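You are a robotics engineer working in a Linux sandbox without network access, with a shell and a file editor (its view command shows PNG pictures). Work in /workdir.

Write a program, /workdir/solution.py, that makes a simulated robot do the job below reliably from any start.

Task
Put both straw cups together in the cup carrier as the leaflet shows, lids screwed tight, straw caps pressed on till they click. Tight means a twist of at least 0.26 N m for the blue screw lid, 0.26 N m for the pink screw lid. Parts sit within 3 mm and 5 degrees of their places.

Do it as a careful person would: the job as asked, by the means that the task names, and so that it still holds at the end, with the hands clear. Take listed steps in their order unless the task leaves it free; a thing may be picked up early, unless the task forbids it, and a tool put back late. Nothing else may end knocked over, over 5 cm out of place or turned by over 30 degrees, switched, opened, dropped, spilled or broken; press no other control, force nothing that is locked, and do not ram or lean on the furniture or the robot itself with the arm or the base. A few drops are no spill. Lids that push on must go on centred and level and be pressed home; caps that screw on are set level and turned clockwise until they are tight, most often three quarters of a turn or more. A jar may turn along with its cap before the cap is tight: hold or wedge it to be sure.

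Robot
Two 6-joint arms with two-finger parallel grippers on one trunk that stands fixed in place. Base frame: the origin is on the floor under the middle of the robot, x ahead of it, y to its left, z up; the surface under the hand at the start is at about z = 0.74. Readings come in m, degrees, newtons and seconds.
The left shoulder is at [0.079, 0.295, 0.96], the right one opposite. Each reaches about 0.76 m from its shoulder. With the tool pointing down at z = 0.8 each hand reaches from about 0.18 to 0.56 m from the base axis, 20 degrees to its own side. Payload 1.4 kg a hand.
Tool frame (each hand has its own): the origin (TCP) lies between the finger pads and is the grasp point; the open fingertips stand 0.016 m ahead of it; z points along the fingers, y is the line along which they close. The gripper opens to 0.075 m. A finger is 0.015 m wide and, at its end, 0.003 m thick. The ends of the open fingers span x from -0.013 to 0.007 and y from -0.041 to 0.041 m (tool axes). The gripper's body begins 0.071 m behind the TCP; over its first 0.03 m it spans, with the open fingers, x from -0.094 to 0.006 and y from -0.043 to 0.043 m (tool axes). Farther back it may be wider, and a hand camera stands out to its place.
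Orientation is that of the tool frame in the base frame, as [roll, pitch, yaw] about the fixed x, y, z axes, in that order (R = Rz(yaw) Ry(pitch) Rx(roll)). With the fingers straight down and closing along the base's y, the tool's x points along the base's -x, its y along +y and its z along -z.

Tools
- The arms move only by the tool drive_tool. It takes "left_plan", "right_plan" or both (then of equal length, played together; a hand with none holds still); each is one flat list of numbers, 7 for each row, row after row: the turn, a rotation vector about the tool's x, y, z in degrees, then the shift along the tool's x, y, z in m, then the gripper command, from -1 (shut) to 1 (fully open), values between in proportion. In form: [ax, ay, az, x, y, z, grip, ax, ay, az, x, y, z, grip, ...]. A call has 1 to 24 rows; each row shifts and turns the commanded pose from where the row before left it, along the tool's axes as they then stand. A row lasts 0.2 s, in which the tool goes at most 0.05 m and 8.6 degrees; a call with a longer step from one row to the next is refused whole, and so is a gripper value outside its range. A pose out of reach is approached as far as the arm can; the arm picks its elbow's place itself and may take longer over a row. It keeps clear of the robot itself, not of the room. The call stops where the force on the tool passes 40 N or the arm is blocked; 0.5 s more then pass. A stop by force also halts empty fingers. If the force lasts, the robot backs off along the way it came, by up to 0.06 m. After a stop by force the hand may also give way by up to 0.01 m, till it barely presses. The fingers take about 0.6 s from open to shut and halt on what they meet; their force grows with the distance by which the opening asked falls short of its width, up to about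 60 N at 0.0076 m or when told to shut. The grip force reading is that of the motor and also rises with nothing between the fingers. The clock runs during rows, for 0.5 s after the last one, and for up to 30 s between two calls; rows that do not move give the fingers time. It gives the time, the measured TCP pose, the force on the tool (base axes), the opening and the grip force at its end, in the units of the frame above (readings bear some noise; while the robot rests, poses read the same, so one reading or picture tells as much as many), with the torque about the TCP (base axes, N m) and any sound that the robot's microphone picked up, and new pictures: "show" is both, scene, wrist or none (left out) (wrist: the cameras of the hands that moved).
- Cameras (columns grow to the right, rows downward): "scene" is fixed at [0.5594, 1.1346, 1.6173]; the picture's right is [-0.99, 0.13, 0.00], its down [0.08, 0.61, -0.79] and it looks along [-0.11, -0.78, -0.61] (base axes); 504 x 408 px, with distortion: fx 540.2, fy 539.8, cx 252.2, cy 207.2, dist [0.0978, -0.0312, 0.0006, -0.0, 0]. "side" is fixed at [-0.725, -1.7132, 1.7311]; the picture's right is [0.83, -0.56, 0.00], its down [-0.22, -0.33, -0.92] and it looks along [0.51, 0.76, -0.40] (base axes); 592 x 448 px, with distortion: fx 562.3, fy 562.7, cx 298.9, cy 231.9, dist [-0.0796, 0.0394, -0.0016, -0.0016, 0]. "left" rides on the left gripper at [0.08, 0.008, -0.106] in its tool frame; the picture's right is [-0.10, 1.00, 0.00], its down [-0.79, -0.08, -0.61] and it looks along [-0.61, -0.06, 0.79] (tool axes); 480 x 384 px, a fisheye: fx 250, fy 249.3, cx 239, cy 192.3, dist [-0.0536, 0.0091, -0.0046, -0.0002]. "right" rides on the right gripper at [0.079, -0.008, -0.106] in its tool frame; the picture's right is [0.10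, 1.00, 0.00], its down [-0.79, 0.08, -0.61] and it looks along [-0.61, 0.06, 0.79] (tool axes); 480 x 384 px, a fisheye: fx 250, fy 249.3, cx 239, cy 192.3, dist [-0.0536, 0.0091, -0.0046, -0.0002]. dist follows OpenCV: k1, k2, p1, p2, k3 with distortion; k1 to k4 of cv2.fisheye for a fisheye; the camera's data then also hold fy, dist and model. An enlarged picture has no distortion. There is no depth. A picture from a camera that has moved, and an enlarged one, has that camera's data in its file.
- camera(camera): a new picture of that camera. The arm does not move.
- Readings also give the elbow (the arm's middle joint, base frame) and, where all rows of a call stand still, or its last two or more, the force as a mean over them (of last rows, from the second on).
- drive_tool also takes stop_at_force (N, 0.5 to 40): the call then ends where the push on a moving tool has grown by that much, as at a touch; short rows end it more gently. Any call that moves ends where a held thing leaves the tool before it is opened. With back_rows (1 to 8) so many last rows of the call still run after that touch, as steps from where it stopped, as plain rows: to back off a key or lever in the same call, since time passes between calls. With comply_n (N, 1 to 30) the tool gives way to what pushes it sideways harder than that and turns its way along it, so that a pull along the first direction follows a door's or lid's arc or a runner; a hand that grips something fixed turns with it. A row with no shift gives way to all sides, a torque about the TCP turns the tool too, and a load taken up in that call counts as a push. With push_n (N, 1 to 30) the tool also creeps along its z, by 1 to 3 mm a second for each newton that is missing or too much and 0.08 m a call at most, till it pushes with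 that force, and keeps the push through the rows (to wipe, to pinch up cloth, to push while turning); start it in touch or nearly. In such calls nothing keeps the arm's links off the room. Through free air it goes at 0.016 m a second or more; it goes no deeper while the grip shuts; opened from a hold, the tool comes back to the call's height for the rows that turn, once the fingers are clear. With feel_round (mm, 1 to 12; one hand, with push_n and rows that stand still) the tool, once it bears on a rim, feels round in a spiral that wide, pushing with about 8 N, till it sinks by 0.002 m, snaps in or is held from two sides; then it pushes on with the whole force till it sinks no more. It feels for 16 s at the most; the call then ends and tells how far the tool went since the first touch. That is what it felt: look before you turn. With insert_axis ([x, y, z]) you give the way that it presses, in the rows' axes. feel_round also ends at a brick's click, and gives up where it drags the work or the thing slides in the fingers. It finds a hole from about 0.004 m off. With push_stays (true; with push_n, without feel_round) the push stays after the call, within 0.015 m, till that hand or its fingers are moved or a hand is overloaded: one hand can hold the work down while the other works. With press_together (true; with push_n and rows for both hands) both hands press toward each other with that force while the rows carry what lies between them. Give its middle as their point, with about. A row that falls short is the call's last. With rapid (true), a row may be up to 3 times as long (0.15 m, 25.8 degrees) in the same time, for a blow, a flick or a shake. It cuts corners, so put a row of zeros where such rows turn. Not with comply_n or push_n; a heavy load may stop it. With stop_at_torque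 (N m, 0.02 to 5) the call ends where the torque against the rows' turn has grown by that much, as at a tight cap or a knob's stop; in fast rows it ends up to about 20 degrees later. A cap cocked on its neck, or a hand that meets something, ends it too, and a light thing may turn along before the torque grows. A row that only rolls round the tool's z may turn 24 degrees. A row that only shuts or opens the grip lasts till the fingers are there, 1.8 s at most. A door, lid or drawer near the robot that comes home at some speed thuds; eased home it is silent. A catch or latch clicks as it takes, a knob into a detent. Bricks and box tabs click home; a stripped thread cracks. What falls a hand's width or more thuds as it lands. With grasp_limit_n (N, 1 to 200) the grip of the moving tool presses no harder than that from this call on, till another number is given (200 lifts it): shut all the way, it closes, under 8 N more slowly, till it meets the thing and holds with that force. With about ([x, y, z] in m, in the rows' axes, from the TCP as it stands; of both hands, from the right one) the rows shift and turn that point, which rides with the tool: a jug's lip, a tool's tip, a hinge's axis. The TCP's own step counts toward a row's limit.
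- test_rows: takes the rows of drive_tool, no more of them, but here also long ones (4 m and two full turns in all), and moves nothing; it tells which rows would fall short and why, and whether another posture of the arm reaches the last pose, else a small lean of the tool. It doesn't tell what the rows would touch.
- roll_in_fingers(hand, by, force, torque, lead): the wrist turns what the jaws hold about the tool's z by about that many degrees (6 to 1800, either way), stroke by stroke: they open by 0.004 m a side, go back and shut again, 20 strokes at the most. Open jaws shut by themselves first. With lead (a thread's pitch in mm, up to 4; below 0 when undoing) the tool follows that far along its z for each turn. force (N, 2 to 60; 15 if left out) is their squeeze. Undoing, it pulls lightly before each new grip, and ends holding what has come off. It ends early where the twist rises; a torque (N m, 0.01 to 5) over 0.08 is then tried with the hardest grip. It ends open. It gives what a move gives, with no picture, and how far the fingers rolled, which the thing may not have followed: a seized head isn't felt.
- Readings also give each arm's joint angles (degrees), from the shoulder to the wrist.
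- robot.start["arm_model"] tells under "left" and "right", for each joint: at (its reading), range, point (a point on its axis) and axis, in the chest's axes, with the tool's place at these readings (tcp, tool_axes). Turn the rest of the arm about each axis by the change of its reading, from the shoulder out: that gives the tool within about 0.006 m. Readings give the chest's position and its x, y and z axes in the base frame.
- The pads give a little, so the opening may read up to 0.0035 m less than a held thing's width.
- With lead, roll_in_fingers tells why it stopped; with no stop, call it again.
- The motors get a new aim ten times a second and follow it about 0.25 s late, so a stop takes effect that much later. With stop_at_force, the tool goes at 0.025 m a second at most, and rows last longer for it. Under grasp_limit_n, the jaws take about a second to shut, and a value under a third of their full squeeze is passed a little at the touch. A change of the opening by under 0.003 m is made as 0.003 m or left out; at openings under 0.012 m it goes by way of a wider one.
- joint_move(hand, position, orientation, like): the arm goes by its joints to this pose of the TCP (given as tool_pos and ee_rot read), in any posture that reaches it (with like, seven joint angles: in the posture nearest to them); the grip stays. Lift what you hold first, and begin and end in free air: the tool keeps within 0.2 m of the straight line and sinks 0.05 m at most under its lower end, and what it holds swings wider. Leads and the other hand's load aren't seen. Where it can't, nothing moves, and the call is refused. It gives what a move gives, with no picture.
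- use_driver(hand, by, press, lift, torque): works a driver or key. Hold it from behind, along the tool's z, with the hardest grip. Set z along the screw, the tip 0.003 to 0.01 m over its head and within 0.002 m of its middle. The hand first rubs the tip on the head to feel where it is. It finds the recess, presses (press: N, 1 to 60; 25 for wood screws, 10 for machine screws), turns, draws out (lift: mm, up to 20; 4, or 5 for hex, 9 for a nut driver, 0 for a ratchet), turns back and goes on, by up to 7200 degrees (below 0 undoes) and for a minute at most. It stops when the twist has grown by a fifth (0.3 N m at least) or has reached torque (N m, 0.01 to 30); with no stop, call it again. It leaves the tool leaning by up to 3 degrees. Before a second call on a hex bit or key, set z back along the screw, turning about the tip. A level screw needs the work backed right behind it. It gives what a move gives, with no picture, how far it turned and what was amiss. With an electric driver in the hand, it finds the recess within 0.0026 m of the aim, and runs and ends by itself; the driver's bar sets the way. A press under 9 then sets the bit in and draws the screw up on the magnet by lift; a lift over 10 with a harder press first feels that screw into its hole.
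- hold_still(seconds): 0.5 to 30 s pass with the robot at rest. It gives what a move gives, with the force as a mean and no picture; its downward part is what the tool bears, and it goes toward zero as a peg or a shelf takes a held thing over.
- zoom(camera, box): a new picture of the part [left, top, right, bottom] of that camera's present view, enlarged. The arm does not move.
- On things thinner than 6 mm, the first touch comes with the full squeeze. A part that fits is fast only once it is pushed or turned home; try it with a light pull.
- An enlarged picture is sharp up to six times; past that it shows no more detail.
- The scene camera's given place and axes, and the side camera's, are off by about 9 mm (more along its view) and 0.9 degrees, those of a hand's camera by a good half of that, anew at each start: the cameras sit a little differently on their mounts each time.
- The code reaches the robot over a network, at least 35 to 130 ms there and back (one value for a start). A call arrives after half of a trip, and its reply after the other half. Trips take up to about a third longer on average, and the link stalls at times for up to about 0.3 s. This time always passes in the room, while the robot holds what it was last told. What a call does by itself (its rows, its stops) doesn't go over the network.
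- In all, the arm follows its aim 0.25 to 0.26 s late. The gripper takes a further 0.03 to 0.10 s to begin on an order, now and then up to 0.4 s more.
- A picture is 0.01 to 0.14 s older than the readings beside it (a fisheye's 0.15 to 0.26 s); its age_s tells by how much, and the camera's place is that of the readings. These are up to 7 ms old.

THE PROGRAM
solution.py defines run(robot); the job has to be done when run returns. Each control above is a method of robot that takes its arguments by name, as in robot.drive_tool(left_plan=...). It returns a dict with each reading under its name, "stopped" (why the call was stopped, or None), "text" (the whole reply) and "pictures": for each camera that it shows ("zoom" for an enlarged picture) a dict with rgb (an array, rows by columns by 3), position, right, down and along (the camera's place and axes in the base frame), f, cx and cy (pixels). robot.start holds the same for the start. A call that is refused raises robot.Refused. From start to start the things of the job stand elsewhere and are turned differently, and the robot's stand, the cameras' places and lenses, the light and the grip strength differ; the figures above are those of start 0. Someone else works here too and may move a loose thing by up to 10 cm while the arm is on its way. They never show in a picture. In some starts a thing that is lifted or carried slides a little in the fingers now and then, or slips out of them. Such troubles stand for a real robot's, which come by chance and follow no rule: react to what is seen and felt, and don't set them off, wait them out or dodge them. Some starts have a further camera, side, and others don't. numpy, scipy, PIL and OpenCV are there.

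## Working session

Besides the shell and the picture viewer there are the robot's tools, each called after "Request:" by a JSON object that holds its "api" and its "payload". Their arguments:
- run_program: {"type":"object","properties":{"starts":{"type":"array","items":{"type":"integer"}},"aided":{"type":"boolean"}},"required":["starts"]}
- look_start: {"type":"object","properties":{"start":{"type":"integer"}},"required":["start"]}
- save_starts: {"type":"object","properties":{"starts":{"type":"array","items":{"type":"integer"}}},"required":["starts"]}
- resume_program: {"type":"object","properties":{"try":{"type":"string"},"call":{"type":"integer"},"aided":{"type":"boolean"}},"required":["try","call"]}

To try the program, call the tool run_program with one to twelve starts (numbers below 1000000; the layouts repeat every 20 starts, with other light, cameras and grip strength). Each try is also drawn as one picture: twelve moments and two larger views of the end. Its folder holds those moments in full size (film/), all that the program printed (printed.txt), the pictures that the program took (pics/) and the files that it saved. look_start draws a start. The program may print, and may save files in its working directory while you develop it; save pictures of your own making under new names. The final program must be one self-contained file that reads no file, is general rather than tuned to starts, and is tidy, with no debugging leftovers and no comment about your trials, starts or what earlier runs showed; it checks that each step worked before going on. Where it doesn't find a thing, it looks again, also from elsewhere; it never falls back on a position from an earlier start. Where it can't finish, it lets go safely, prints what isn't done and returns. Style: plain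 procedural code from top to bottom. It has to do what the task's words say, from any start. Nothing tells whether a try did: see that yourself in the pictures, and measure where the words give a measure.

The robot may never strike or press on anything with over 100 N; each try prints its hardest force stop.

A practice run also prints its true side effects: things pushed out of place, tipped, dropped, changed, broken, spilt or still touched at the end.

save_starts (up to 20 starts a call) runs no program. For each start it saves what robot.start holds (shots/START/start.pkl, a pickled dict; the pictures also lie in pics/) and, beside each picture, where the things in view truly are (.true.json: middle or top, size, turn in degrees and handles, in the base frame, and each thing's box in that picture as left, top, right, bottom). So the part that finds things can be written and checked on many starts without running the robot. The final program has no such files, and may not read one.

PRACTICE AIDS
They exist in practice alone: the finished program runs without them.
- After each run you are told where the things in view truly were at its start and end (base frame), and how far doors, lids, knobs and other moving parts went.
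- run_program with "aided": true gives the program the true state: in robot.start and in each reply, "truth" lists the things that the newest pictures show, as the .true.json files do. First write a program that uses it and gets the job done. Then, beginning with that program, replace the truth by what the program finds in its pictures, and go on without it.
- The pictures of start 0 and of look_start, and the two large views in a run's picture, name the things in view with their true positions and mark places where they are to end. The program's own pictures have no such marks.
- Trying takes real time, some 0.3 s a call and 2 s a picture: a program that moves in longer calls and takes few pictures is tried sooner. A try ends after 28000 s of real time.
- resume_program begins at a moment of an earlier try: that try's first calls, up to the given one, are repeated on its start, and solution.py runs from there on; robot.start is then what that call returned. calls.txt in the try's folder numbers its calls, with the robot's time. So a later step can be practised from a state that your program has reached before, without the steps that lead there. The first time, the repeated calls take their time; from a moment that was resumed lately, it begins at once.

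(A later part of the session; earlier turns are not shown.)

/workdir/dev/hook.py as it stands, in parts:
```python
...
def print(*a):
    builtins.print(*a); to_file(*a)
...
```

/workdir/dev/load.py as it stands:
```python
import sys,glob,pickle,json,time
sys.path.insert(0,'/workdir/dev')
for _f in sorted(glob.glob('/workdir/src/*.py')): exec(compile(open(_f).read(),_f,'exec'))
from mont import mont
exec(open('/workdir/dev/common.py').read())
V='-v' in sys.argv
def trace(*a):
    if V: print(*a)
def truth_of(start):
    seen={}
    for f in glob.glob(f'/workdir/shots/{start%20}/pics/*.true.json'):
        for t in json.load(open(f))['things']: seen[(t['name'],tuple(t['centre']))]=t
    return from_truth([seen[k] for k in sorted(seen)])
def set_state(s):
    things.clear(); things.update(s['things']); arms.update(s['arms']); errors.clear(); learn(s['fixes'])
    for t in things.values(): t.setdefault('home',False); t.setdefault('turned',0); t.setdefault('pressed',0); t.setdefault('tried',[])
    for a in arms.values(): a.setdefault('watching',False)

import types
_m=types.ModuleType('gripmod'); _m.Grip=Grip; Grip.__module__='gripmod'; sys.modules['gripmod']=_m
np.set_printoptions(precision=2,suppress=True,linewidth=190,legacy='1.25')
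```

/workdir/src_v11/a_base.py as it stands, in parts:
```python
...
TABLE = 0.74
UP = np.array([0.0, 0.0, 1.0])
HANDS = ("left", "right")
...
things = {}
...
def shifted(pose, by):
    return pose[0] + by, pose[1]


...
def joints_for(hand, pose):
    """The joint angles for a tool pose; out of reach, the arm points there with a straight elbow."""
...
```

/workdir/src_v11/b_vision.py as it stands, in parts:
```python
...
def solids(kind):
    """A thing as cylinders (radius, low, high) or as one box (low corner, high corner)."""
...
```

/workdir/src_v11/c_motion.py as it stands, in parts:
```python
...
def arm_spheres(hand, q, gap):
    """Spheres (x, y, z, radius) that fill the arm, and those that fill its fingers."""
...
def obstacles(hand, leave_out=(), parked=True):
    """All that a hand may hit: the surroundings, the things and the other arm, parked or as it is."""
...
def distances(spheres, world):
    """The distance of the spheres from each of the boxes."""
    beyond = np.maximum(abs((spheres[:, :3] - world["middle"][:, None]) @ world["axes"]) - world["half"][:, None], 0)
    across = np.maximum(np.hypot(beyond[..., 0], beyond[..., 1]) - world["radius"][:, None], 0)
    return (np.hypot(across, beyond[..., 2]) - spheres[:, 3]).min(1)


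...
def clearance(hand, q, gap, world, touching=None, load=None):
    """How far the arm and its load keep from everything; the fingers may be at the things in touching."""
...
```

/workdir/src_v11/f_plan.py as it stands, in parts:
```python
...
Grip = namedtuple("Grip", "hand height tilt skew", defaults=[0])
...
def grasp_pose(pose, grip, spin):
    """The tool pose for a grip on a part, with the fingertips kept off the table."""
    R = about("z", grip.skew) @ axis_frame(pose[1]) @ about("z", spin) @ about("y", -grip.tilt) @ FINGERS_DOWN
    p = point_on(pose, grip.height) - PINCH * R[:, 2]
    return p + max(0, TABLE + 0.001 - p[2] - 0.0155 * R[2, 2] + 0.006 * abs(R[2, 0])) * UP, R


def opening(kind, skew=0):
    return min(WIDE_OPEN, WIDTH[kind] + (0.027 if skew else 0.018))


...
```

```bash
cd /workdir; grep -v " cand " runs/038_start91/trace.txt | grep -n -i -E "bumper|found|leaflet" | cut -c1-200 | head -50
```

```text
4:[15 13s] plan blue bumper 4.8 Grip(hand='left', height=0.025, tilt=50, skew=0) 0 None
5:[19 52s]   look l innov [-0.1  0.5 -0.3 -2.7 -4.2 -2.8] bbumper:292/0.8 
6:[21 54s]   look l innov [-0.1 -0.1  0.  -2.1  1.2  0.4] bbumper:88/0.9 
7:[28 60s]    in hand blue bumper 1.0 [128] 0 0
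8:[28 60s]   look l innov [0. 0. 0. 0. 0. 0.] bbumper:128/1.0 
9:[31 64s]    in hand blue bumper 0.93 [102] 0 0
10:[31 64s]   look l innov [ 0.1 -0.2 -0.  -0.2  3.4  1.1] carrier:372/0.8 stand:95/0.8 bbumper:102/0.9 bcup:92/0.7 bbasket:115/0.8 blid:36/0.8 bcap:22/1.0 pcup:80/0.9 pbasket:94/0.7 plid:85/0.7 pcap:
11:[31 64s] align blue bumper [-7.77  9.42 18.61] 0.7 in hand [2.19 0.13 8.67]
13:[36 68s]   look l innov [ 0.1  0.  -0.  -0.4 -0.1  0. ] carrier:228/0.8 stand:58/0.8 bbumper:128/0.8 bcup:106/0.8 bbasket:113/0.9 blid:26/0.8 bcap:19/1.0 pcup:93/0.9 pbasket:122/0.7 plid:85/0.8 pca
14:[36 68s] align blue bumper [ 0.11 -0.11  2.05] 0.2 in hand [2.18 0.13 8.67]
15:[39 70s]    missing {'pink bumper': (array([32]), 0.0)}
16:[39 70s]   look l innov [-0.  -0.   0.   0.2 -0.3  0. ] carrier:110/0.8 stand:108/0.7 bbumper:68/1.0 bcup:105/0.8 bbasket:120/0.8 blid:36/0.8 bcap:19/1.0 pcup:83/0.8 pbasket:78/0.7 plid:86/0.7 pcap
17:[39 70s] entering blue bumper [-2.22  2.3  -7.05] [0.4 0.  2.7]
18:[40 72s] down blue bumper [ 0.75 -1.56 -0.25] [-2.3  1.2  2.3]
19:[44 75s]   look l innov [ 0.   0.1 -0.2 -1.5 -0.7 -0.2] carrier:408/0.8 stand:193/0.6 bcup:97/0.8 bbasket:111/0.8 blid:12/0.6 bcap:23/1.0 pbumper:92/0.9 pcup:122/0.9 pbasket:103/0.7 plid:85/0.9 pca
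20:[44 75s] STATE blue bumper False
21:[44 75s] settled? blue bumper [-0.89 -0.52  0.31] 0.3 0.3
22:[44 75s] STATE blue bumper True
23:[44 75s] plan pink bumper 4.7 Grip(hand='right', height=0.025, tilt=45, skew=0) 30 None
24:[48 86s]    missing {'pink bumper': (array([290]), 0.01), 'blue straw': (array([62]), 0.18)}
25:[48 86s]   look r innov [ 0.1  0.6 -0.1  2.   0.6 -4.3] stand:59/0.8 bcup:68/0.5 pbasket:38/0.7 pstraw:46/0.8 LOST ['pink bumper']
26:pink bumper: it is not where it was
27:[53 92s]   look r innov [ 0.1  0.2  0.  -1.3 -3.4 -1.1] stand:100/0.8 bcup:99/0.7 pbasket:105/0.9 bstraw:82/1.0 pstraw:79/0.6 LOST ['pink bumper']
28:[56 96s]   look r innov [ 0.1  0.5  0.4 -1.2  2.2 -0.9] stand:100/0.9 bcup:67/0.7 pbasket:37/1.0 bstraw:83/1.0 pstraw:81/0.6 LOST ['pink bumper']
29:pink bumper: no hand can move it
30:pink bumper: no hand can move it
31:pink bumper: no hand can move it
32:pink bumper: no hand can move it
33:pink bumper: no hand can move it
35:[62 127s]   look l innov [ 0.3 -0.3  1.3  0.7  2.9  0.8] stand:135/0.8 bcup:356/0.7 pbumper:72/0.9 pbasket:56/0.6 bstraw:56/0.8 pstraw:69/0.9 
36:[64 129s]   look l innov [-0.1  0.2 -0.3 -1.5 -1.6  0.7] carrier:22/1.0 stand:98/0.8 bcup:195/0.7 bcap:40/0.9 pbumper:42/0.5 pbasket:62/0.7 bstraw:15/0.9 pstraw:25/0.8 
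38:[69 135s]   look l innov [-0.1  0.2 -0.1 -0.7 -0.4 -1.3] carrier:21/1.0 stand:127/0.9 bcup:214/0.8 bcap:31/1.0 pbumper:54/0.9 pbasket:63/0.4 bstraw:33/0.9 pstraw:69/0.9 
40:[72 138s]   look l innov [ 0.1 -0.1  0.3  2.1  1.1  0.4] carrier:315/0.9 stand:120/0.7 bcup:185/0.9 bbasket:89/0.9 pcup:36/0.7 pbasket:19/0.6 plid:114/0.8 pcap:30/0.9 bbumper:130/0.6 bstraw:84/0.5 
45:[78 143s]   look l innov [ 0.  -0.1 -0.2 -1.3 -1.   0.1] carrier:361/0.8 stand:121/0.8 bcup:198/0.9 bbasket:94/0.9 bcap:12/0.0 pbasket:14/0.4 plid:86/0.8 pcap:45/0.8 bbumper:118/0.6 bstraw:84/0.7 p
51:[83 147s]   look l innov [ 0.  -0.  -0.  -0.2  0.4 -0.4] carrier:347/0.8 stand:122/0.8 bcup:191/0.9 bbasket:94/0.9 bcap:11/0.0 pbasket:15/0.3 plid:100/0.6 pcap:42/0.8 bbumper:120/0.6 bstraw:83/0.7 
53:[87 150s]   look l innov [-0.  -0.   0.   0.2 -0.   0.1] carrier:334/0.8 stand:120/0.8 bcup:205/0.9 bbasket:95/0.9 bcap:13/0.5 pcup:32/0.3 pbasket:12/0.2 plid:86/0.8 pcap:47/0.7 bbumper:120/0.4 bst
55:[90 152s]   look l innov [ 0.1  0.   0.  -0.2 -0.5  0. ] carrier:362/0.8 stand:145/0.8 bcup:234/0.8 bbasket:69/0.8 bcap:15/0.5 pbasket:23/0.5 plid:84/0.8 pcap:58/0.8 bbumper:120/0.6 bstraw:83/0.6 p
58:[95 157s]   look l innov [ 0.2  0.1  0.2 -1.1 -0.3  0. ] carrier:281/0.9 stand:148/0.9 bbasket:62/0.9 pbumper:66/0.4 pcup:110/0.6 pbasket:105/0.7 plid:114/0.7 pcap:60/0.8 bbumper:116/0.6 bstraw:84/
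63:[98 163s]   look l innov [-0.4 -0.1 -0.2 -1.6 -2.8  0.1] carrier:319/1.0 stand:102/0.9 bbasket:285/0.9 blid:106/0.9 bcap:61/1.0 pbumper:54/0.9 pcup:45/0.8 plid:106/0.8 pcap:40/0.9 bbumper:59/0.5 bs
64:[100 165s]   look l innov [-0.  -0.  -0.   0.7  0.6  0.3] carrier:156/0.9 stand:91/0.8 bbasket:129/0.9 blid:106/0.9 bcap:41/1.0 pbumper:10/1.0 pcup:13/0.6 plid:115/0.8 pcap:11/0.0 bbumper:59/0.5 bs
66:[108 174s]   look l innov [ 0.2  0.   0.   0.   0.4 -0.2] carrier:170/0.9 stand:69/0.8 bbasket:202/0.8 blid:105/1.0 pcup:75/0.7 pbasket:24/0.9 plid:108/0.8 pcap:41/0.9 bbumper:59/0.5 bstraw:18/0.9 
68:[111 177s]   look l innov [-0.  -0.1  0.2  0.7 -0.1 -1. ] carrier:355/0.8 stand:65/0.9 bbasket:172/0.8 blid:68/0.7 bcap:35/1.0 pbumper:112/0.9 pcup:46/0.8 pbasket:56/0.8 plid:106/1.0 pcap:33/1.0 bb
73:[117 183s]   look l innov [ 0.   0.   0.   0.1  0.4 -0.2] carrier:353/0.8 stand:62/0.9 bbasket:188/0.8 blid:64/0.9 bcap:35/1.0 pbumper:125/0.7 pcup:55/0.8 pbasket:52/0.7 plid:106/0.8 pcap:32/1.0 bb
75:[121 186s]   look l innov [-0.6 -0.4 -0.   0.8 -0.7  2.5] carrier:346/0.7 stand:59/0.9 bbasket:165/0.8 blid:62/0.9 bcap:35/1.0 pbumper:123/0.8 pcup:64/0.8 pbasket:51/0.8 plid:106/0.9 pcap:27/0.9 bb
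77:[124 188s]   look l innov [ 0.4  0.2 -0.1 -0.8  0.1 -2.9] carrier:344/0.8 stand:59/0.9 bbasket:167/0.7 blid:40/0.8 bcap:36/0.9 pbumper:119/0.8 pcup:66/0.8 pbasket:49/0.9 plid:105/0.9 pcap:26/1.0 bb
80:[129 193s]   look l innov [-0.   0.1 -0.1 -0.9 -0.7 -0.2] carrier:334/0.8 stand:48/1.0 blid:31/0.9 bcap:37/1.0 pbumper:147/0.8 pcup:224/0.8 pbasket:90/0.9 plid:106/0.8 bbumper:88/0.4 bcup:175/0.7 b
85:[132 199s]   look l innov [ 0.   0.3 -0.4 -2.1 -1.1 -0.8] carrier:93/0.9 stand:69/0.9 blid:222/0.9 bcap:38/1.0 pbumper:65/0.8 bstraw:36/0.8 pstraw:71/0.7 
86:[134 201s]   look l innov [-0.  -0.2  0.1  1.2 -0.2  0.1] carrier:59/0.9 stand:59/0.9 blid:106/0.9 bcap:42/1.0 pbumper:44/0.9 bstraw:35/0.9 pstraw:75/0.8 
88:[141 208s]   look l innov [ 0.1  0.   0.1  0.4  1.6 -0.1] carrier:84/0.9 stand:80/0.9 blid:179/0.9 bcap:39/0.9 pbumper:56/0.9 bstraw:71/0.8 pstraw:73/0.7 
90:[144 212s]   look l innov [-0.1  0.   0.1  1.1  1.1  0.3] carrier:328/0.8 stand:64/0.9 blid:148/0.9 bcap:37/1.0 pbumper:146/0.9 pcup:74/0.7 pbasket:92/0.8 plid:106/0.8 pcap:25/0.9 bbumper:96/0.5 bs
```

```bash
cd /workdir; cat src/g_skills.py
```

```text
# ---------------------------------------------------------------- picking and setting

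BUMPER_SQUEEZED = 0.051
GRIP_FORCE = {"cup": 30, "basket": 25, "lid": 40, "straw": 35, "cap": 30}
TOLERANCE = {"bumper": 0.001, "cup": 0.001, "basket": 0.0013, "lid": 0.0008, "straw": 0.0006, "cap": 0.0006}
# How far over its seat a part may come to rest before it is let go or fastened.
PROUD = {"bumper": 0, "cup": 0, "basket": 0.004, "lid": 0.0055, "straw": 0, "cap": 0.001}
# The depths at which a part is looked at as it goes in.
STAGES = {"bumper": (0.006,), "cup": (0.006, 0.016), "basket": (0.006, 0.016), "lid": (0.006,),
          "straw": (0.006, 0.016, 0.074), "cap": (0.006,)}
# Where to aim, in millimetres across and along the jaws, as one try follows another.
AIMS = [(0, 0), (0, 0), (1, 0), (-1, 0), (0, 1), (0, -1), (2, 0), (-2, 0)]


def pinch_point(tool):
    return tool[0] + PINCH * tool[1][:, 2]


def close_up(name, point):
    return point, WIDTH[things[name]["kind"]] / 2 + 0.018


def reach(robot, hand, goal):
    """Move to a pose, and again while the readings say that it was missed; but no lower than the fingers can go."""
    for within in (0.0016, 0.0016, 0.0018, 0.0022, 0.0026, 0.003):
        miss, push = pinch_point(true_pose(hand)) - pinch_point(goal), arms[hand]["force"][2]
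        if push > 7 and miss[2] > 0.008:
            raise Trouble("the fingers have come down on something")
        if push > 7:
            goal = shifted(goal, (max(miss[2], 0) + push / 10000) * UP)
        elif np.linalg.norm(miss) < within:
            return
        move(robot, hand, goal)
    if np.linalg.norm(pinch_point(true_pose(hand)) - pinch_point(goal)) > 0.008:
        raise Trouble(f"the {hand} hand does not get there")


def expect(robot, name, hand, *spots):
    """Look at a part that stands somewhere. It has to show, unless it lies behind something."""
    part, seen = things[name], look(robot, hand, *spots)
    eye = compose(true_pose(hand), arms[hand]["mount"])[0]
    others = [thing for other, thing in known().items() if other != name]
    behind = not part["on"] and hidden(edges_of(part, eye)[0], eye, others).mean() > 0.5
    if part["lost"] or name not in seen and not behind:
        part["lost"] = True
        raise Trouble("it is not where it was")


def holding(hand, kind):
    return kind == "bumper" or arms[hand]["gap"] > WIDTH[kind] - 0.0055


def pinch(robot, name, grip, force):
    """Shut the fingers on a part, which then rides with the hand."""
    part, hand = things[name], grip.hand
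    if part["kind"] == "bumper":
        set_gap(robot, hand, BUMPER_SQUEEZED)
    else:
        shut(robot, hand, force)
    if not holding(hand, part["kind"]):
        part["lost"] = True
        raise Trouble("the fingers missed it")
    p, R = compose(inverse(true_pose(hand)), part["pose"])
    part.update(held=hand, grip=grip, in_hand=(p - point_on((p, R), grip.height) * [0, 1, 0], R), pivot=grip.height, loose=3)


def let_go(robot, name, gap):
    part = things[name]
    hand = part["held"]
    part.update(held=None, pivot=0, doubt=freedom(part, 2, 8))
    jostled(name)
    set_gap(robot, hand, gap)


def approach(robot, name, grip, spin, hover=HOVER):
    """Bring the open fingers round a part. The other hand makes room, unless it holds something."""
    hand = grip.hand

    def over(height):
        return shifted(grasp_pose(things[name]["pose"], grip, spin), height * UP)

    if arms[other_hand(hand)]["grip"] > -1:
        park(robot, other_hand(hand))
    arms[hand]["grip"] = 2 * opening(things[name]["kind"], grip.skew) / WIDE_OPEN - 1
    travel(robot, hand, over(hover))
    expect(robot, name, hand, (pinch_point(over(0)), 0.05))
    if np.linalg.norm((true_pose(hand)[0] - over(0)[0])[:2]) > 0.004:
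        move(robot, hand, over(hover - 0.008))
    move(robot, hand, over(0.002))
    expect(robot, name, hand)
    reach(robot, hand, over(0))


def check_hold(robot, name, *spots):
    """Look at a held part and make sure that it is still there. Returns the names of the things seen."""
    part = things[name]
    hand, kind = part["held"], part["kind"]
    if kind == "straw" and part["loose"] > 0.5:
        spots += ((point_on(held_pose(name), 0.11), 0.025),)
    seen = look(robot, hand, *spots) if holding(hand, kind) else []
    if name not in seen and part["loose"] < 1 and holding(hand, kind) and arms[hand]["squeeze"] > 0.3:
        part["loose"] = 3
        seen = look(robot, hand, *spots)
    if not holding(hand, kind) or kind == "bumper" and name not in seen:
        part.update(pose=resting(kind, pinch_point(true_pose(hand))), lost=True)
        let_go(robot, name, opening(kind))
        raise Trouble("it has slipped out of the fingers")
    return seen


def held_pose(name):
    return compose(true_pose(things[name]["held"]), things[name]["in_hand"])


def pick(robot, name, grip, spin):
    """Grip a part and lift it clear."""
    part = things[name]
    part["tried"].append(grip)
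    approach(robot, name, grip, spin)
    pinch(robot, name, grip, GRIP_FORCE.get(part["kind"]))
    jostled(name)
    lift = way_out(part["kind"], part["on"]) * (part["pose"][1][:, 2] if part["on"] == BASE[name] else UP)
    part.update(on=None, turned=0)
    move(robot, grip.hand, shifted(true_pose(grip.hand), lift), 0.07)
    check_hold(robot, name, close_up(name, held_pose(name)[0]))


def tool_for(name, pose, like):
    """The tool pose, turned much like another, that puts a held part at a pose."""
    p, R = things[name]["in_hand"]
    turned = swing(like[1] @ R[:, 2], pose[1][:, 2]) @ like[1]
    return pose[0] - turned @ p, turned


def withdraw(robot, name):
    """Let go of a part, take the fingers up and see how it has come to rest."""
    part = things[name]
    hand, height = part["held"], PINCH_HEIGHT[part["kind"]]
    let_go(robot, name, max(arms[hand]["gap"], WIDTH[part["kind"]]) + 0.014)
    rise(robot, hand, 0.035)
    if part["on"]:
        part.update(pivot=height, doubt=doubt_of([2, 2, 0], [2, 2, 2]))
    expect(robot, name, hand, close_up(name, point_on(part["pose"], height)))


def set_down(robot, name, places):
    """Leave a held part on the table, at the first of some poses that the hand can reach."""
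    part = things[name]
    hand, grip = part["held"], part["grip"]
    for pose in places:
        for _, spin in grips_at(name, pose, None, [grip]).values():
            travel(robot, hand, shifted(grasp_pose(pose, grip, spin), 0.025 * UP))
            check_hold(robot, name)
            follow(robot, {hand: line(hand, shifted(grasp_pose(pose, grip, spin), -0.001 * UP))}, 0.04)
            part["pose"] = pose
            withdraw(robot, name)
            return
    raise Trouble("there is no place to set it down")


def put_aside(robot, name):
    """Leave a held part at any free place, standing if it can stand."""
    kind, spots = things[name]["kind"], free_spots(name)
    rests = [(heading, 90) for heading in range(0, 360, 30)]
    rests.insert(len(rests) * (kind == "straw"), (0, 0))
    set_down(robot, name, (resting(kind, spot, *rest) for rest in rests for spot in spots))


def landing(name, aim):
    """Where a held part's foot lands beside a point if the shoulder alone lowers it, and its height over it.

    Also how a degree of each joint changes these three, and the foot's shift for each metre of height.
    """
    hand, foot = things[name]["held"], held_pose(name)[0]
    points, axes, _ = chain(hand, joints_for(hand, true_pose(hand)))
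    moves = np.radians(np.cross(axes, foot - points))
    arc = moves[1] / moves[1, 2]
    along_arc = np.eye(3) - np.outer(arc * [1, 1, 0], UP)
    return along_arc @ (foot - aim), moves @ along_arc.T, arc


def nudge(robot, hand, offset, effects):
    """Cancel a small offset with the one or two joints that can do so most exactly."""
    options = []
    for joints in [*combinations((0, 2, 3, 4, 5), 1), *combinations((0, 2, 3, 4, 5), 2)]:
        turns, lever = np.zeros(6), effects[list(joints), :2]
        turns[list(joints)] = np.linalg.solve(lever @ lever.T + 0.0004 ** 2 * np.eye(len(joints)), -lever @ offset[:2])
        after = offset + turns @ effects
        slop = (turns != 0) * np.where(turns * arms[hand]["lag"] > 0, 0.04, 0.1) * np.linalg.norm(effects[:, :2], axis=1)
        spoilt = np.r_[after[:2], slop, 0.0003 * turns, max(0, abs(after[2] - 0.0045) - 0.002)]
        options.append((spoilt @ spoilt, turns))
    turns = min(options, key=lambda option: option[0])[1]
    trace("   nudge", 1000 * offset, turns)
    turn_joints(robot, hand, turns)
    arms[hand]["aim"] = arms[hand]["q"] + arms[hand]["lag"] + SAG


def watch_mouth(robot, name):
    """Look at a held part and at the opening that it is to enter. Returns the pose in which it meets that."""
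    seen = check_hold(robot, name, close_up(name, mouth_of(name)[0]))
    if lost(BASE[name]) or not set(seen) & set(stack_under(BASE[name])):
        things["carrier"]["lost"] = True
        raise Trouble("its place is not where it was")
    return mouth_of(name)


def align(robot, name, like, bias=0):
    """Bring a held part just over its opening, looking at both until they line up."""
    hand, kind = things[name]["held"], things[name]["kind"]
    for _ in range(5):
        aim, R = shifted(watch_mouth(robot, name), bias)
        offset, _, arc = landing(name, aim)
        miss, lean = np.hypot(*offset[:2]), angle(held_pose(name)[1][:, 2], R[:, 2])
        trace("align", name, 1000 * offset, round(lean, 1), "in hand", 1000 * point_on(things[name]["in_hand"], things[name]["pivot"]))
        if miss > 0.045:
            raise Trouble("its place has moved")
        if miss > 0.004 or lean > 2.5 or not 0.001 < offset[2] < 0.008:
            over = tool_for(name, (aim + 0.0045 * arc, R), like)
            if (miss > 0.005 or lean > 4) and not things[name]["on"]:
                move(robot, hand, shifted(over, 0.007 * UP))
            move(robot, hand, over, 0.05)
        elif miss < TOLERANCE[kind]:
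            return
        for _ in range(3):
            offset, effects, _ = landing(name, aim)
            if np.hypot(*offset[:2]) < 0.6 * TOLERANCE[kind]:
                break
            nudge(robot, hand, offset, effects)


def sink(robot, name, depth):
    """Lower a lined-up part by the shoulder alone, to so deep in its opening."""
    for most in (0.016, 0.004):
        offset, effects, _ = landing(name, mouth_of(name)[0])
        if depth + offset[2] > 0.0015:
            turn_joints(robot, things[name]["held"], np.eye(6)[1] * -min(depth + offset[2], most) / effects[1, 2])


def enter(robot, name, like):
    """Lower a lined-up part into its opening and on to its seat. Returns whether it got there."""
    part = things[name]
    hand, kind = part["held"], part["kind"]
    for depth in STAGES[kind]:
        if depth == STAGES[kind][0]:
            sink(robot, name, depth)
        else:
            follow(robot, {hand: line(hand, tool_for(name, shifted(mouth_of(name), -depth * UP), like))}, 0.05)
        part["loose"] = 0.7
        jostled(BASE[name], 0.7)
        miss = -watch_mouth(robot, name)[0] + held_pose(name)[0]
        trace("entering", name, 1000 * miss, arms[hand]["force"])
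        if miss[2] > -max(0.0015, depth - 0.008) or np.hypot(*miss[:2]) > 0.005 + 0.08 * max(0, depth - 0.016):
            return False
    for slack in (0.003, 0.006):
        follow(robot, {hand: line(hand, tool_for(name, shifted(seat_of(name), -0.001 * UP), like))}, 0.06)
        trace("down", name, 1000 * (held_pose(name)[0] - seat_of(name)[0]), arms[hand]["force"])
        if (held_pose(name)[0] - seat_of(name)[0])[2] < PROUD[kind] + slack:
            return True
    return False


def lift_out(robot, name):
    """Take a held part up till it is clear of its opening."""
    part = things[name]
    above = held_pose(name)[0] - seat_of(name)[0]
    lift = way_out(part["kind"], BASE[name]) - above[2] if np.hypot(*above[:2]) < 0.05 else 0
    rise(robot, part["held"], max(lift, 0.012))
    part["loose"] = 3
    jostled(BASE[name])


def insert(robot, name):
    """Carry a held part to its opening, put it in and let go."""
    part, seat = things[name], seat_of(name)
    axis = part["in_hand"][1][:, 2]
    grip = part["grip"]._replace(tilt=np.degrees(np.arctan2(-axis[0], -axis[2])))
    ways = {} if grip.skew else grips_at(name, seat, BASE[name], [grip])
    if not ways:
        raise Trouble("this grip does not reach its place")
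    like = grasp_pose(seat, grip, ways[grip][1])
    travel(robot, part["held"], tool_for(name, shifted(seat, way_out(part["kind"], BASE[name]) * UP), like))
    if part["kind"] in SLENDER:
        stand_by(robot, name)
    part["loose"] = 3
    jaws = unit(like[1][:, 1] * [1, 1, 0])
    for across, along in AIMS:
        align(robot, name, like, (across * np.cross(UP, jaws) + along * jaws) / 1000)
        if enter(robot, name, like):
            part.update(pose=shifted(seat_of(name), thread_left(name) * UP), on=BASE[name])
            withdraw(robot, name)
            return
        lift_out(robot, name)
    raise Trouble("it does not go in")


def settled(name):
    """Whether a part rests on its seat. If so, the map takes the part's height and axis from that."""
    part, seat = things[name], seat_of(name)
    kind = part["kind"]
    height = STRAW_PIVOT if kind == "straw" else PINCH_HEIGHT[kind]
    miss, lean = point_on(part["pose"], height) - point_on(seat, height), angle(part["pose"][1][:, 2], seat[1][:, 2])
    if part["on"] == BASE[name]:  # dev
        trace("settled?", name, 1000 * miss, round(lean, 1), round(angle(part["pose"][1][:, 2], UP), 1))
    astray = np.hypot(*miss[:2]) > (0.008 if kind == "lid" else 0.004)
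    amiss = astray or abs(miss[2] - PROUD[kind] / 2) > PROUD[kind] / 2 + 0.004 or lean > (8 if kind in SLENDER else 5)
    if part["on"] != BASE[name] or amiss and not part["turned"]:
        return False
    part.update(pose=shifted(home_pose(name), miss * [1, 1, 0]), pivot=0, doubt=freedom(part, 1))
    return True


# ---------------------------------------------------------------- fastening
# A lid is run down its thread with one hand; once it is snug, the cup turns along. Then the other
# hand holds the cup. The twist that is read holds the wrist's friction too, so twice the least is asked.

TIGHT = 0.26
THREAD_TURN = 455
THREAD_HEIGHT = 0.0045
FREE_TURNING = 560


def thread_left(name):
    """How far a lid has yet to sink on its thread."""
    part = things[name]
    return (part["kind"] == "lid") * THREAD_HEIGHT * max(0, 1 - part.get("turned", 0) / THREAD_TURN)


def arc(name, grip, first, last):
    """The path along which a grip turns round a lid."""
    spins = np.linspace(first, last, 2 + int(abs(last - first) / 3))
    return {grip.hand: [joints_for(grip.hand, grasp_pose(things[name]["pose"], grip, spin)) for spin in spins]}


def regrip(robot, name, grip, spin, first):
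    """Let go of a lid and take the fingers back to where a stroke begins."""
    let_go(robot, name, WIDE_OPEN)
    move_freely(robot, arc(name, grip, spin, first))
    expect(robot, name, grip.hand)
    reach(robot, grip.hand, grasp_pose(things[name]["pose"], grip, first))


def screw(robot, name):
    """Turn a lid clockwise in long strokes, pressing the cup down so that it stays."""
    lid = things[name]
    grip, first, last = plan_stroke(name)
    trace("screw", grip, first, last)
    approach(robot, name, grip, first)
    while True:
        pinch(robot, name, grip, 60)
        last = max(last, first - 20 - FREE_TURNING + lid["turned"])
        follow(robot, arc(name, grip, first, last), force=14)
        trace("   turned", arms[grip.hand]["force"], arms[grip.hand]["torque"])
        lid["turned"] += first - last
        lid["pose"] = np.r_[lid["pose"][0][:2], seat_of(name)[0][2] + thread_left(name)], np.eye(3)
        unload(robot, grip.hand)
        trace("stroke", lid["turned"], lid["pose"][0])
        if lid["turned"] >= FREE_TURNING:
            break
        regrip(robot, name, grip, last, first)
    withdraw(robot, name)


def wring(robot, poses, twist):
    """Command the holding and the turning hand to their poses, each set ahead by its side of a twist."""
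    aims = {}
    for (hand, pose), side in zip(poses.items(), (-1, 1)):
        q = true_joints(hand, pose)
        aims[hand] = np.linspace(arms[hand]["aim"], q + SAG + deflection(hand, q, 0, side * twist), 3)[1:]
        arms[hand]["lag"] = np.zeros(6)
    send(robot, aims)


def tighten(robot, name, hold, side, grip, first):
    """Hold a cup with one hand and turn its lid with the other, step by step, until it is tight."""
    lid, holder, hand = things[name], hold.hand, grip.hand
    approach(robot, name, hold, side, HOLD_HOVER)
    shut(robot, holder, 35)
    jostled(name)
    if not holding(holder, "cup"):
        raise Trouble("the fingers missed its cup")
    approach(robot, name, grip, first)
    for _ in range(15):
        pinch(robot, name, grip, 60)
        fixed, (p, R), axis, twist = true_pose(holder), true_pose(hand), lid["pose"][0], 0
        for turn in range(3, SHORT_STROKE + 4, 2):
            wring(robot, {holder: fixed, hand: (axis + about("z", -turn) @ (p - axis), about("z", -turn) @ R)}, twist)
            twist = max(0, arms[hand]["torque"][2])
            trace("   wring", turn, arms[hand]["force"], arms[hand]["torque"], arms[holder]["force"], arms[holder]["torque"], arms[hand]["gap"], arms[holder]["gap"], 1000 * (true_pose(holder)[0] - fixed[0]), 1000 * (true_pose(hand)[0] - p))
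            if twist > 2 * TIGHT:
                lid["tight"] = True
                break
        wring(robot, {holder: fixed, hand: true_pose(hand)}, 0)
        trace("stroke", turn, twist)
        if lid.get("tight"):
            break
        regrip(robot, name, grip, first - turn, first)
    withdraw(robot, name)
    park(robot, hand)
    set_gap(robot, holder, WIDE_OPEN)
    rise(robot, holder, HOLD_HOVER)


def click(robot, name):
    """Take a cap anew from above, set its straw upright and press, ever harder, until the cap is heard to snap on."""
    cap = things[name]
    ways = grips_at(name, cap["pose"], cap["on"], [Grip(hand, 0.013, tilt) for hand in HANDS for tilt in range(-20, 60, 5)])
    if not ways:
        raise Trouble("no hand can press it")
    grip = min(ways, key=lambda grip: ways[grip][0] + abs(grip.tilt - 5) / 5)
    hand = grip.hand
    trace("click", grip, ways[grip])
    approach(robot, name, grip, ways[grip][1])
    pinch(robot, name, grip, 50)
    stand_by(robot, name)
    align(robot, name, true_pose(hand))
    sink(robot, name, 0.0005)
    things[BASE[name]]["pose"] = seat_of(BASE[name])
    cap["pose"], pose = seat_of(name), true_pose(hand)
    if not snapped():
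        for force in (12, 20, 28, 34, 39):
            press(robot, hand, force, pose)
            trace("   press", force, arms[hand]["force"])
            if snapped() or arms[hand]["force"][2] > 34:
                break
        unload(robot, hand, pose)
    cap["pressed"] += 1
    withdraw(robot, name)


def snapped():
    return any("snap" in sound or "click" in sound for sound in heard)
```

View /workdir/runs/038_start91/film.png

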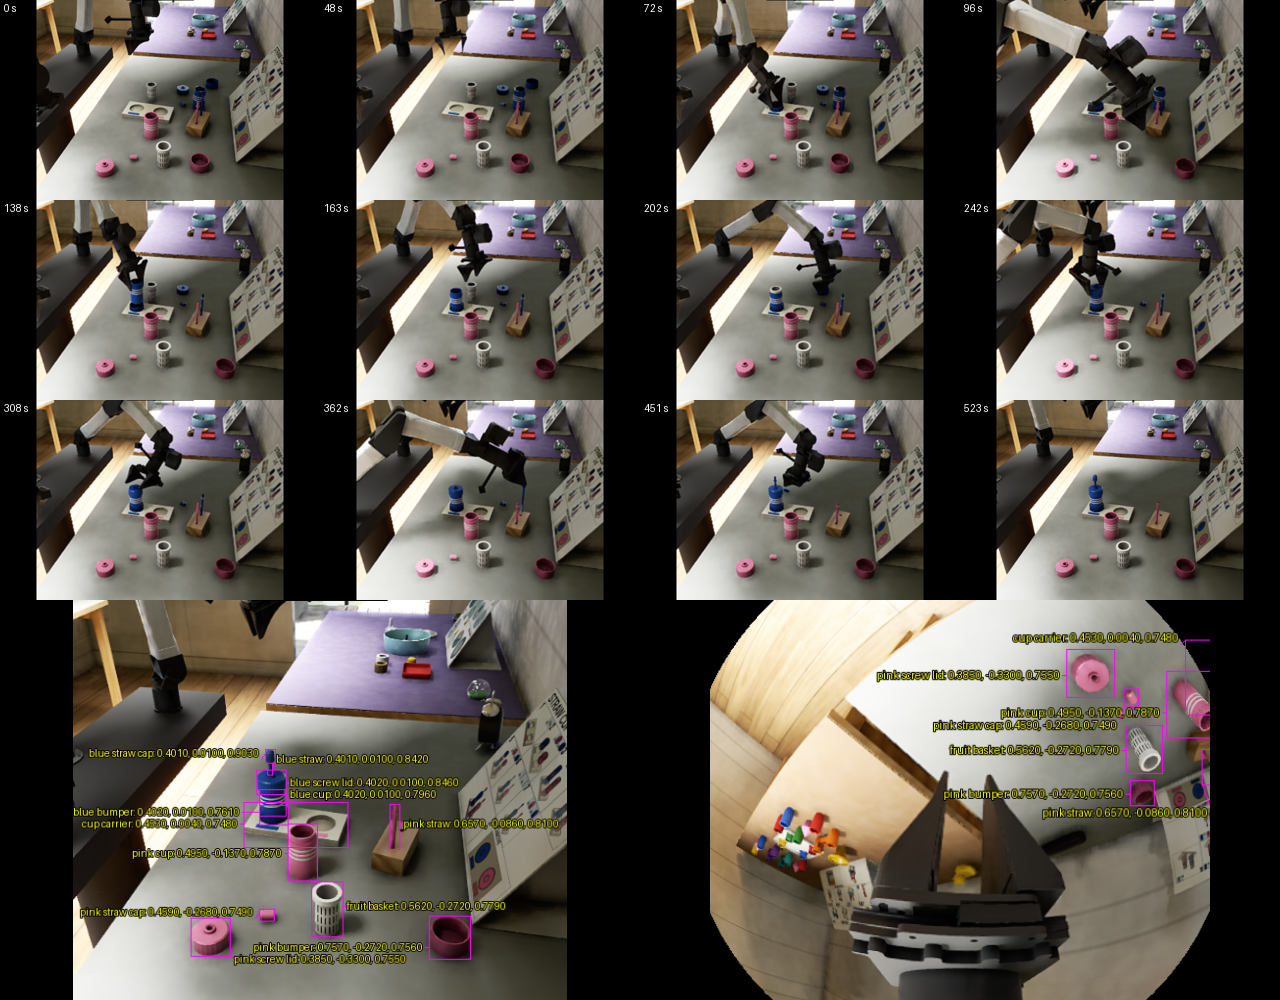

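```bash
cd /workdir; export OMP_NUM_THREADS=1 OPENBLAS_NUM_THREADS=1; cat > dev/t90.py <<'EOF'
exec(open('/workdir/dev/load.py').read())
set_state(pickle.load(open('/workdir/runs/038_start91/state_95.pkl','rb')))
name='pink bumper'
print(things[name]['pose'][0], things['leaflet']['pose'][0], solids('leaflet'))
pose=things[name]['pose']
for hand in HANDS:
  world=obstacles(hand,[name])
  for tilt in range(20,95,5):
    best=None
    for spin in range(-180,180,15):
        g=Grip(hand,0.025,tilt); tool=grasp_pose(pose,g,spin)
        js=[joints_for(hand,shifted(tool,l*UP)) for l in (0,0.02,0.04)]
        room=min(map(joint_room,js))
        if room>-5:
            free=1000*min(clearance(hand,q,opening('bumper'),world,[name]) for q in js)
            body,fing=arm_spheres(hand,js[0],opening('bumper'))
            d=distances(np.vstack([body,fing]),world)
            print(hand,tilt,spin,round(room,1),js[0],round(free,1),world['names'][d.argmin()] or d.argmin(),round(1000*((body[:,2]-body[:,3]).min()-TABLE)))
EOF
python3 dev/t90.py | head -50; cat src/a_base.py | sed -n 1,200p
```

```text
[ 0.77 -0.28  0.74] [ 0.8  -0.03  0.74] [(array([-0.21,  0.  , -0.01]), array([0.21, 0.3 , 0.  ]))]
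right 55 -15 -4.2 [  4.84  87.11  22.96  16.59 -16.14 -11.69] 2.2 1 2
right 55 0 2.2 [ 1.89 81.54 34.81  8.67 -1.55 -1.09] 1.0 pink basket 2
right 55 15 -1.2 [-1.08 84.62 28.21 13.25 13.12  9.39] 2.2 1 2
right 60 -15 5.9 [  5.22  79.82  41.78  -0.   -17.42 -10.43] -11.0 1 -11
right 60 0 9.0 [ 1.93 77.08 47.94 -5.01 -1.67 -0.97] -11.0 pink basket -11
right 60 15 7.0 [-1.4  78.8  44.06 -1.82 14.15  8.37] -11.0 1 -11
right 60 30 -4.7 [-4.38 89.69 20.54 14.75 29.28 18.89] -11.0 1 -11
right 65 -30 1.1 [  8.71  85.88  32.16   2.82 -34.53 -18.71] -24.2 1 -24
right 65 -15 10.5 [  5.58  77.5   50.95 -11.97 -18.58  -9.02] -24.2 1 -24
right 65 0 13.0 [  1.97  75.32  56.03 -16.34  -1.78  -0.83] -24.2 pink basket -24
right 65 15 11.4 [ -1.69  76.71  52.78 -13.53  15.09   7.22] -24.2 1 -24
right 65 30 4.2 [-4.96 83.02 38.44 -1.82 31.29 16.46] -24.2 1 -24
right 70 -30 5.9 [  9.29  83.48  41.76 -10.05 -36.52 -15.63] -37.2 1 -37
right 70 -15 13.4 [  5.92  76.97  56.89 -22.58 -19.6   -7.45] -37.2 1 -37
right 70 0 15.8 [  2.    75.05  61.51 -26.55  -1.88  -0.68] -37.2 pink basket -37
right 70 15 14.3 [ -1.97  76.29  58.54 -23.99  15.92   5.96] -37.2 1 -37
right 70 30 8.2 [ -5.49  81.48  46.34 -13.73  33.06  13.71] -37.2 1 -37
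right 75 -30 8.5 [  9.81  83.44  46.95 -21.17 -38.2  -12.17] -49.9 1 -50
right 75 -15 15.3 [  6.22  77.67  60.68 -32.32 -20.46  -5.74] -49.9 1 -50
right 75 0 17.6 [  2.03  75.87  65.11 -35.97  -1.96  -0.53] -49.9 pink basket -50
right 75 15 16.1 [ -2.22  77.03  62.25 -33.61  16.62   4.59] -49.9 1 -50
right 75 30 10.5 [ -5.97  81.73  50.95 -24.37  34.57  10.64] -49.9 1 -50
right 80 -30 9.7 [ 10.26  84.88  49.46 -31.33 -39.53  -8.37] -62.2 1 -62
right 80 -15 16.4 [  6.49  79.36  62.71 -41.34 -21.14  -3.91] -62.2 pink basket -62
right 80 0 18.5 [  2.06  77.6   67.08 -44.68  -2.03  -0.36] -62.2 pink basket -62
right 80 15 17.1 [ -2.44  78.74  64.25 -42.52  17.16   3.12] -62.2 pink basket -62
right 80 30 11.6 [ -6.39  83.27  53.25 -34.17  35.75   7.29] -62.2 1 -62
right 85 -30 9.8 [ 10.64  87.54  49.65 -40.61 -40.45  -4.28] -74.0 1 -74
right 85 -15 16.5 [  6.71  81.91  63.1  -49.63 -21.62  -1.99] -74.0 pink basket -74
right 85 0 18.8 [  2.08  80.11  67.56 -52.67  -2.07  -0.18] -74.0 pink basket -74
right 85 15 17.3 [ -2.62  81.27  64.68 -50.7   17.55   1.59] -74.0 pink basket -74
right 85 30 11.7 [ -6.74  85.9   53.49 -43.15  36.58   3.72] -74.0 1 -74
right 90 -30 8.7 [ 10.94  91.36  47.46 -48.82 -40.94   0.  ] -85.2 1 -85
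right 90 -15 15.9 [  6.89  85.23  61.88 -57.11 -21.89   0.  ] -85.2 pink basket -85
right 90 0 18.3 [  2.1   83.33  66.57 -59.9   -2.1    0.  ] -85.2 pink basket -85
right 90 15 16.8 [ -2.77  84.55  63.54 -58.09  17.77   0.  ] -85.2 pink basket -85
right 90 30 10.8 [ -7.02  89.55  51.64 -51.18  37.02   0.  ] -85.2 1 -85
"""Put two straw cups together in their carrier.

The hand cameras find the parts by fitting their known outlines. The same fit tells where
each hand truly is, so the arms' errors are learnt on the way. Lengths are in metres (shape
tables in millimetres), angles in degrees unless a rotation vector holds them.
"""
import re
from collections import namedtuple
from contextlib import suppress
from itertools import combinations, product

import cv2
import numpy as np
from scipy.linalg import block_diag
from scipy.spatial.distance import cdist
from scipy.spatial.transform import Rotation

TABLE = 0.74
UP = np.array([0.0, 0.0, 1.0])
HANDS = ("left", "right")
COLOURS = ("blue", "pink")

things = {}
arms = {}
errors = {}
heard = []
berth = {"arms": 0}
chance = np.random.default_rng(0)


class Trouble(Exception):
    """A step did not work out."""


# ---------------------------------------------------------------- geometry

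def rot(vector):
    return cv2.Rodrigues(np.asarray(vector, float))[0]


def rotvec(R):
    return Rotation.from_matrix(R).as_rotvec()


def about(axis, degrees):
    return rot(np.radians(degrees) * np.eye(3)["xyz".index(axis)])


def unit(v):
    return v / (np.linalg.norm(v, axis=-1, keepdims=True) + 1e-12)


def skew(v):
    return np.array([[0, -v[2], v[1]], [v[2], 0, -v[0]], [-v[1], v[0], 0]])


def angle(a, b):
    return np.degrees(np.arccos(np.clip(unit(a) @ unit(b), -1, 1)))


def swing(a, b):
    """The shortest turn that takes direction a to direction b."""
    return rot(unit(np.cross(a, b)) * np.radians(angle(a, b)))


def compose(a, b):
    return a[0] + a[1] @ b[0], a[1] @ b[1]


def inverse(a):
    return -a[1].T @ a[0], a[1].T


def shifted(pose, by):
    return pose[0] + by, pose[1]


def point_on(pose, height):
    return pose[0] + height * pose[1][:, 2]


def twisted(pose, twist):
    return pose[0] + twist[3:], rot(twist[:3]) @ pose[1]


def twist_between(a, b):
    return np.r_[rotvec(b[1] @ a[1].T), b[0] - a[0]]


# ---------------------------------------------------------------- the arms' kinematics

SIDE = {"left": 1, "right": -1}
FINGERS_DOWN = np.diag([-1.0, 1.0, -1.0])
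WRIST_TO_TCP = np.array([-0.044, 0.0, -0.1663])
STRAIGHT_ELBOW = 13.76
SAFE_ELBOW = 47
JOINT_LOW = np.array([-140.0, -62, 18, -88, -88, -118])
JOINT_HIGH = np.array([140.0, 118, 175, 88, 88, 118])


def arm_base(hand):
    return np.array([0.06, 0.3 * SIDE[hand], 0.96])


def chain(hand, q):
    """A point on each joint's axis, the axes, and the tool's pose."""
    base = arm_base(hand)
    R1 = about("z", q[0])
    shoulder = base + 0.02 * R1[:, 0]
    elbow = shoulder + 0.264 * (R1 @ about("y", q[1]))[:, 2]
    forearm_end = elbow + R1 @ about("y", q[1] + q[2] - 90) @ [0.245, 0, 0.06]
    R4 = R1 @ about("y", q[1] + q[2] + q[3] - 180)
    wrist = forearm_end - 0.074 * R4[:, 2]
    R6 = R4 @ about("x", q[4]) @ about("z", q[5])
    points = np.array([base, shoulder, elbow, forearm_end, wrist, wrist])
    axes = np.array([UP, R1[:, 1], R1[:, 1], R1[:, 1], R4[:, 0], R6[:, 2]])
    return points, axes, (wrist + R6 @ WRIST_TO_TCP, R6 @ FINGERS_DOWN)


def tool_at(hand, q):
    return chain(hand, q)[2]


def jacobian(hand, q):
    points, axes, (tcp, _) = chain(hand, q)
    return np.vstack([axes.T, np.cross(axes, tcp - points).T])


def joints_for(hand, pose):
    """The joint angles for a tool pose; out of reach, the arm points there with a straight elbow."""
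    G = pose[1] @ FINGERS_DOWN
    w = pose[0] - G @ WRIST_TO_TCP - arm_base(hand)
    turn = np.degrees(np.arctan2(w[1], w[0]))
    M = about("z", -turn) @ G
    pitch = np.arctan2(M[0, 2], M[2, 2])
    lean, roll = -np.arcsin(np.clip(M[1, 2], -1, 1)), np.arctan2(M[1, 0], M[1, 1])
    out, up = np.hypot(w[0], w[1]) - 0.02 + 0.074 * np.sin(pitch), w[2] + 0.074 * np.cos(pitch)
    span, upper, fore = np.hypot(out, up), 0.264, np.hypot(0.245, 0.06)
    bend = np.arccos(np.clip((span ** 2 - upper ** 2 - fore ** 2) / (2 * upper * fore), -1, 1))
    lift = np.arctan2(out, up) - np.arctan2(fore * np.sin(bend), upper + fore * np.cos(bend))
    lift, bend, pitch, lean, roll = np.degrees([lift, bend, pitch, lean, roll])
    elbow = bend + STRAIGHT_ELBOW
    return np.array([turn, lift, elbow, pitch - lift - elbow + 180, lean, roll])


def joint_room(q):
    """Degrees to the nearest joint limit; a nearly straight elbow counts as one."""
    return min((q - JOINT_LOW).min(), (JOINT_HIGH - q).min(), (q[2] - 30) / 2)


# ---------------------------------------------------------------- where the hands truly are
# The true pose differs from the read one by a twist. That twist is a Gaussian process over
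# the postures: offsets and slow drifts of the joints, their play, and errors of the mounts.

JOINT_OFFSET = np.radians([1.0, 1.0, 1.2, 2.0, 2.0, 3.0])
JOINT_DRIFT = np.radians([0.3, 0.4, 0.4, 0.5, 0.5, 0.5])
JOINT_PLAY = np.radians([0.15, 0.12, 0.12, 0.2, 0.2, 0.25])
MOUNT_ERROR = np.r_[np.radians([0.7, 0.7, 0.7]), 0.003, 0.003, 0.003]
TOOL_ERROR = np.r_[np.radians([0.7, 0.7, 0.7]), 0.001, 0.001, 0.001]
LOOSE_ERROR = np.r_[np.radians([0.3, 0.3, 0.3]), 0.001, 0.001, 0.001]
MAP_ERROR = np.r_[0, 0, np.radians(3), 0.02, 0.02, 0.005]


def posture(hand, q):
    """What the error process needs to know about a posture."""
    tcp, R = tool_at(hand, q)

    def lever(point):
        return np.block([[np.eye(3), np.zeros((3, 3))], [-skew(tcp - point), np.eye(3)]])

    J = jacobian(hand, q)
    fixed = np.hstack([J * JOINT_OFFSET, lever(arm_base(hand)) * MOUNT_ERROR,
                       np.kron(np.eye(2), R) * TOOL_ERROR])
    return dict(hand=hand, q=q, J=J, fixed=fixed, map=lever([0.45, 0, TABLE]) * MAP_ERROR,
                travel=arms[hand]["travel"] + abs(q - arms[hand]["q"]))


def covariance(rows, columns):
    def stack(postures, key):
        return np.array([p[key] for p in postures])

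    def outer(key, weight=None):
        a, b = stack(rows, key), stack(columns, key)
        if weight is None:
            return np.einsum("aik,bjk->aibj", a, b)
        return np.einsum("aik,abk,bjk->aibj", a, weight, b)

    apart = stack(rows, "q")[:, None] - stack(columns, "q")
    near = np.exp(-0.5 * ((apart / 45) ** 2).sum(2))
    moved = abs(stack(rows, "travel")[:, None] - stack(columns, "travel"))
    joints = near[..., None] * JOINT_DRIFT ** 2 + np.exp(-moved / 6) * JOINT_PLAY ** 2
    own = outer("fixed") + outer("J", joints) + np.einsum("ab,ij->aibj", near, np.diag(LOOSE_ERROR ** 2))
    same = stack(rows, "hand")[:, None] == stack(columns, "hand")
    return (own * same[:, None, :, None] + outer("map")).reshape(6 * len(rows), -1)


def learn(fixes):
    """Take in fixes: postures with the information on their twist, and that times the twist (evidence)."""
    own = [[fix for fix in errors.get("fixes", []) + fixes if fix["hand"] == hand] for hand in HANDS]
    fixes = [fix for series in own for fix in series[:6] + series[6:][-34:]]
```

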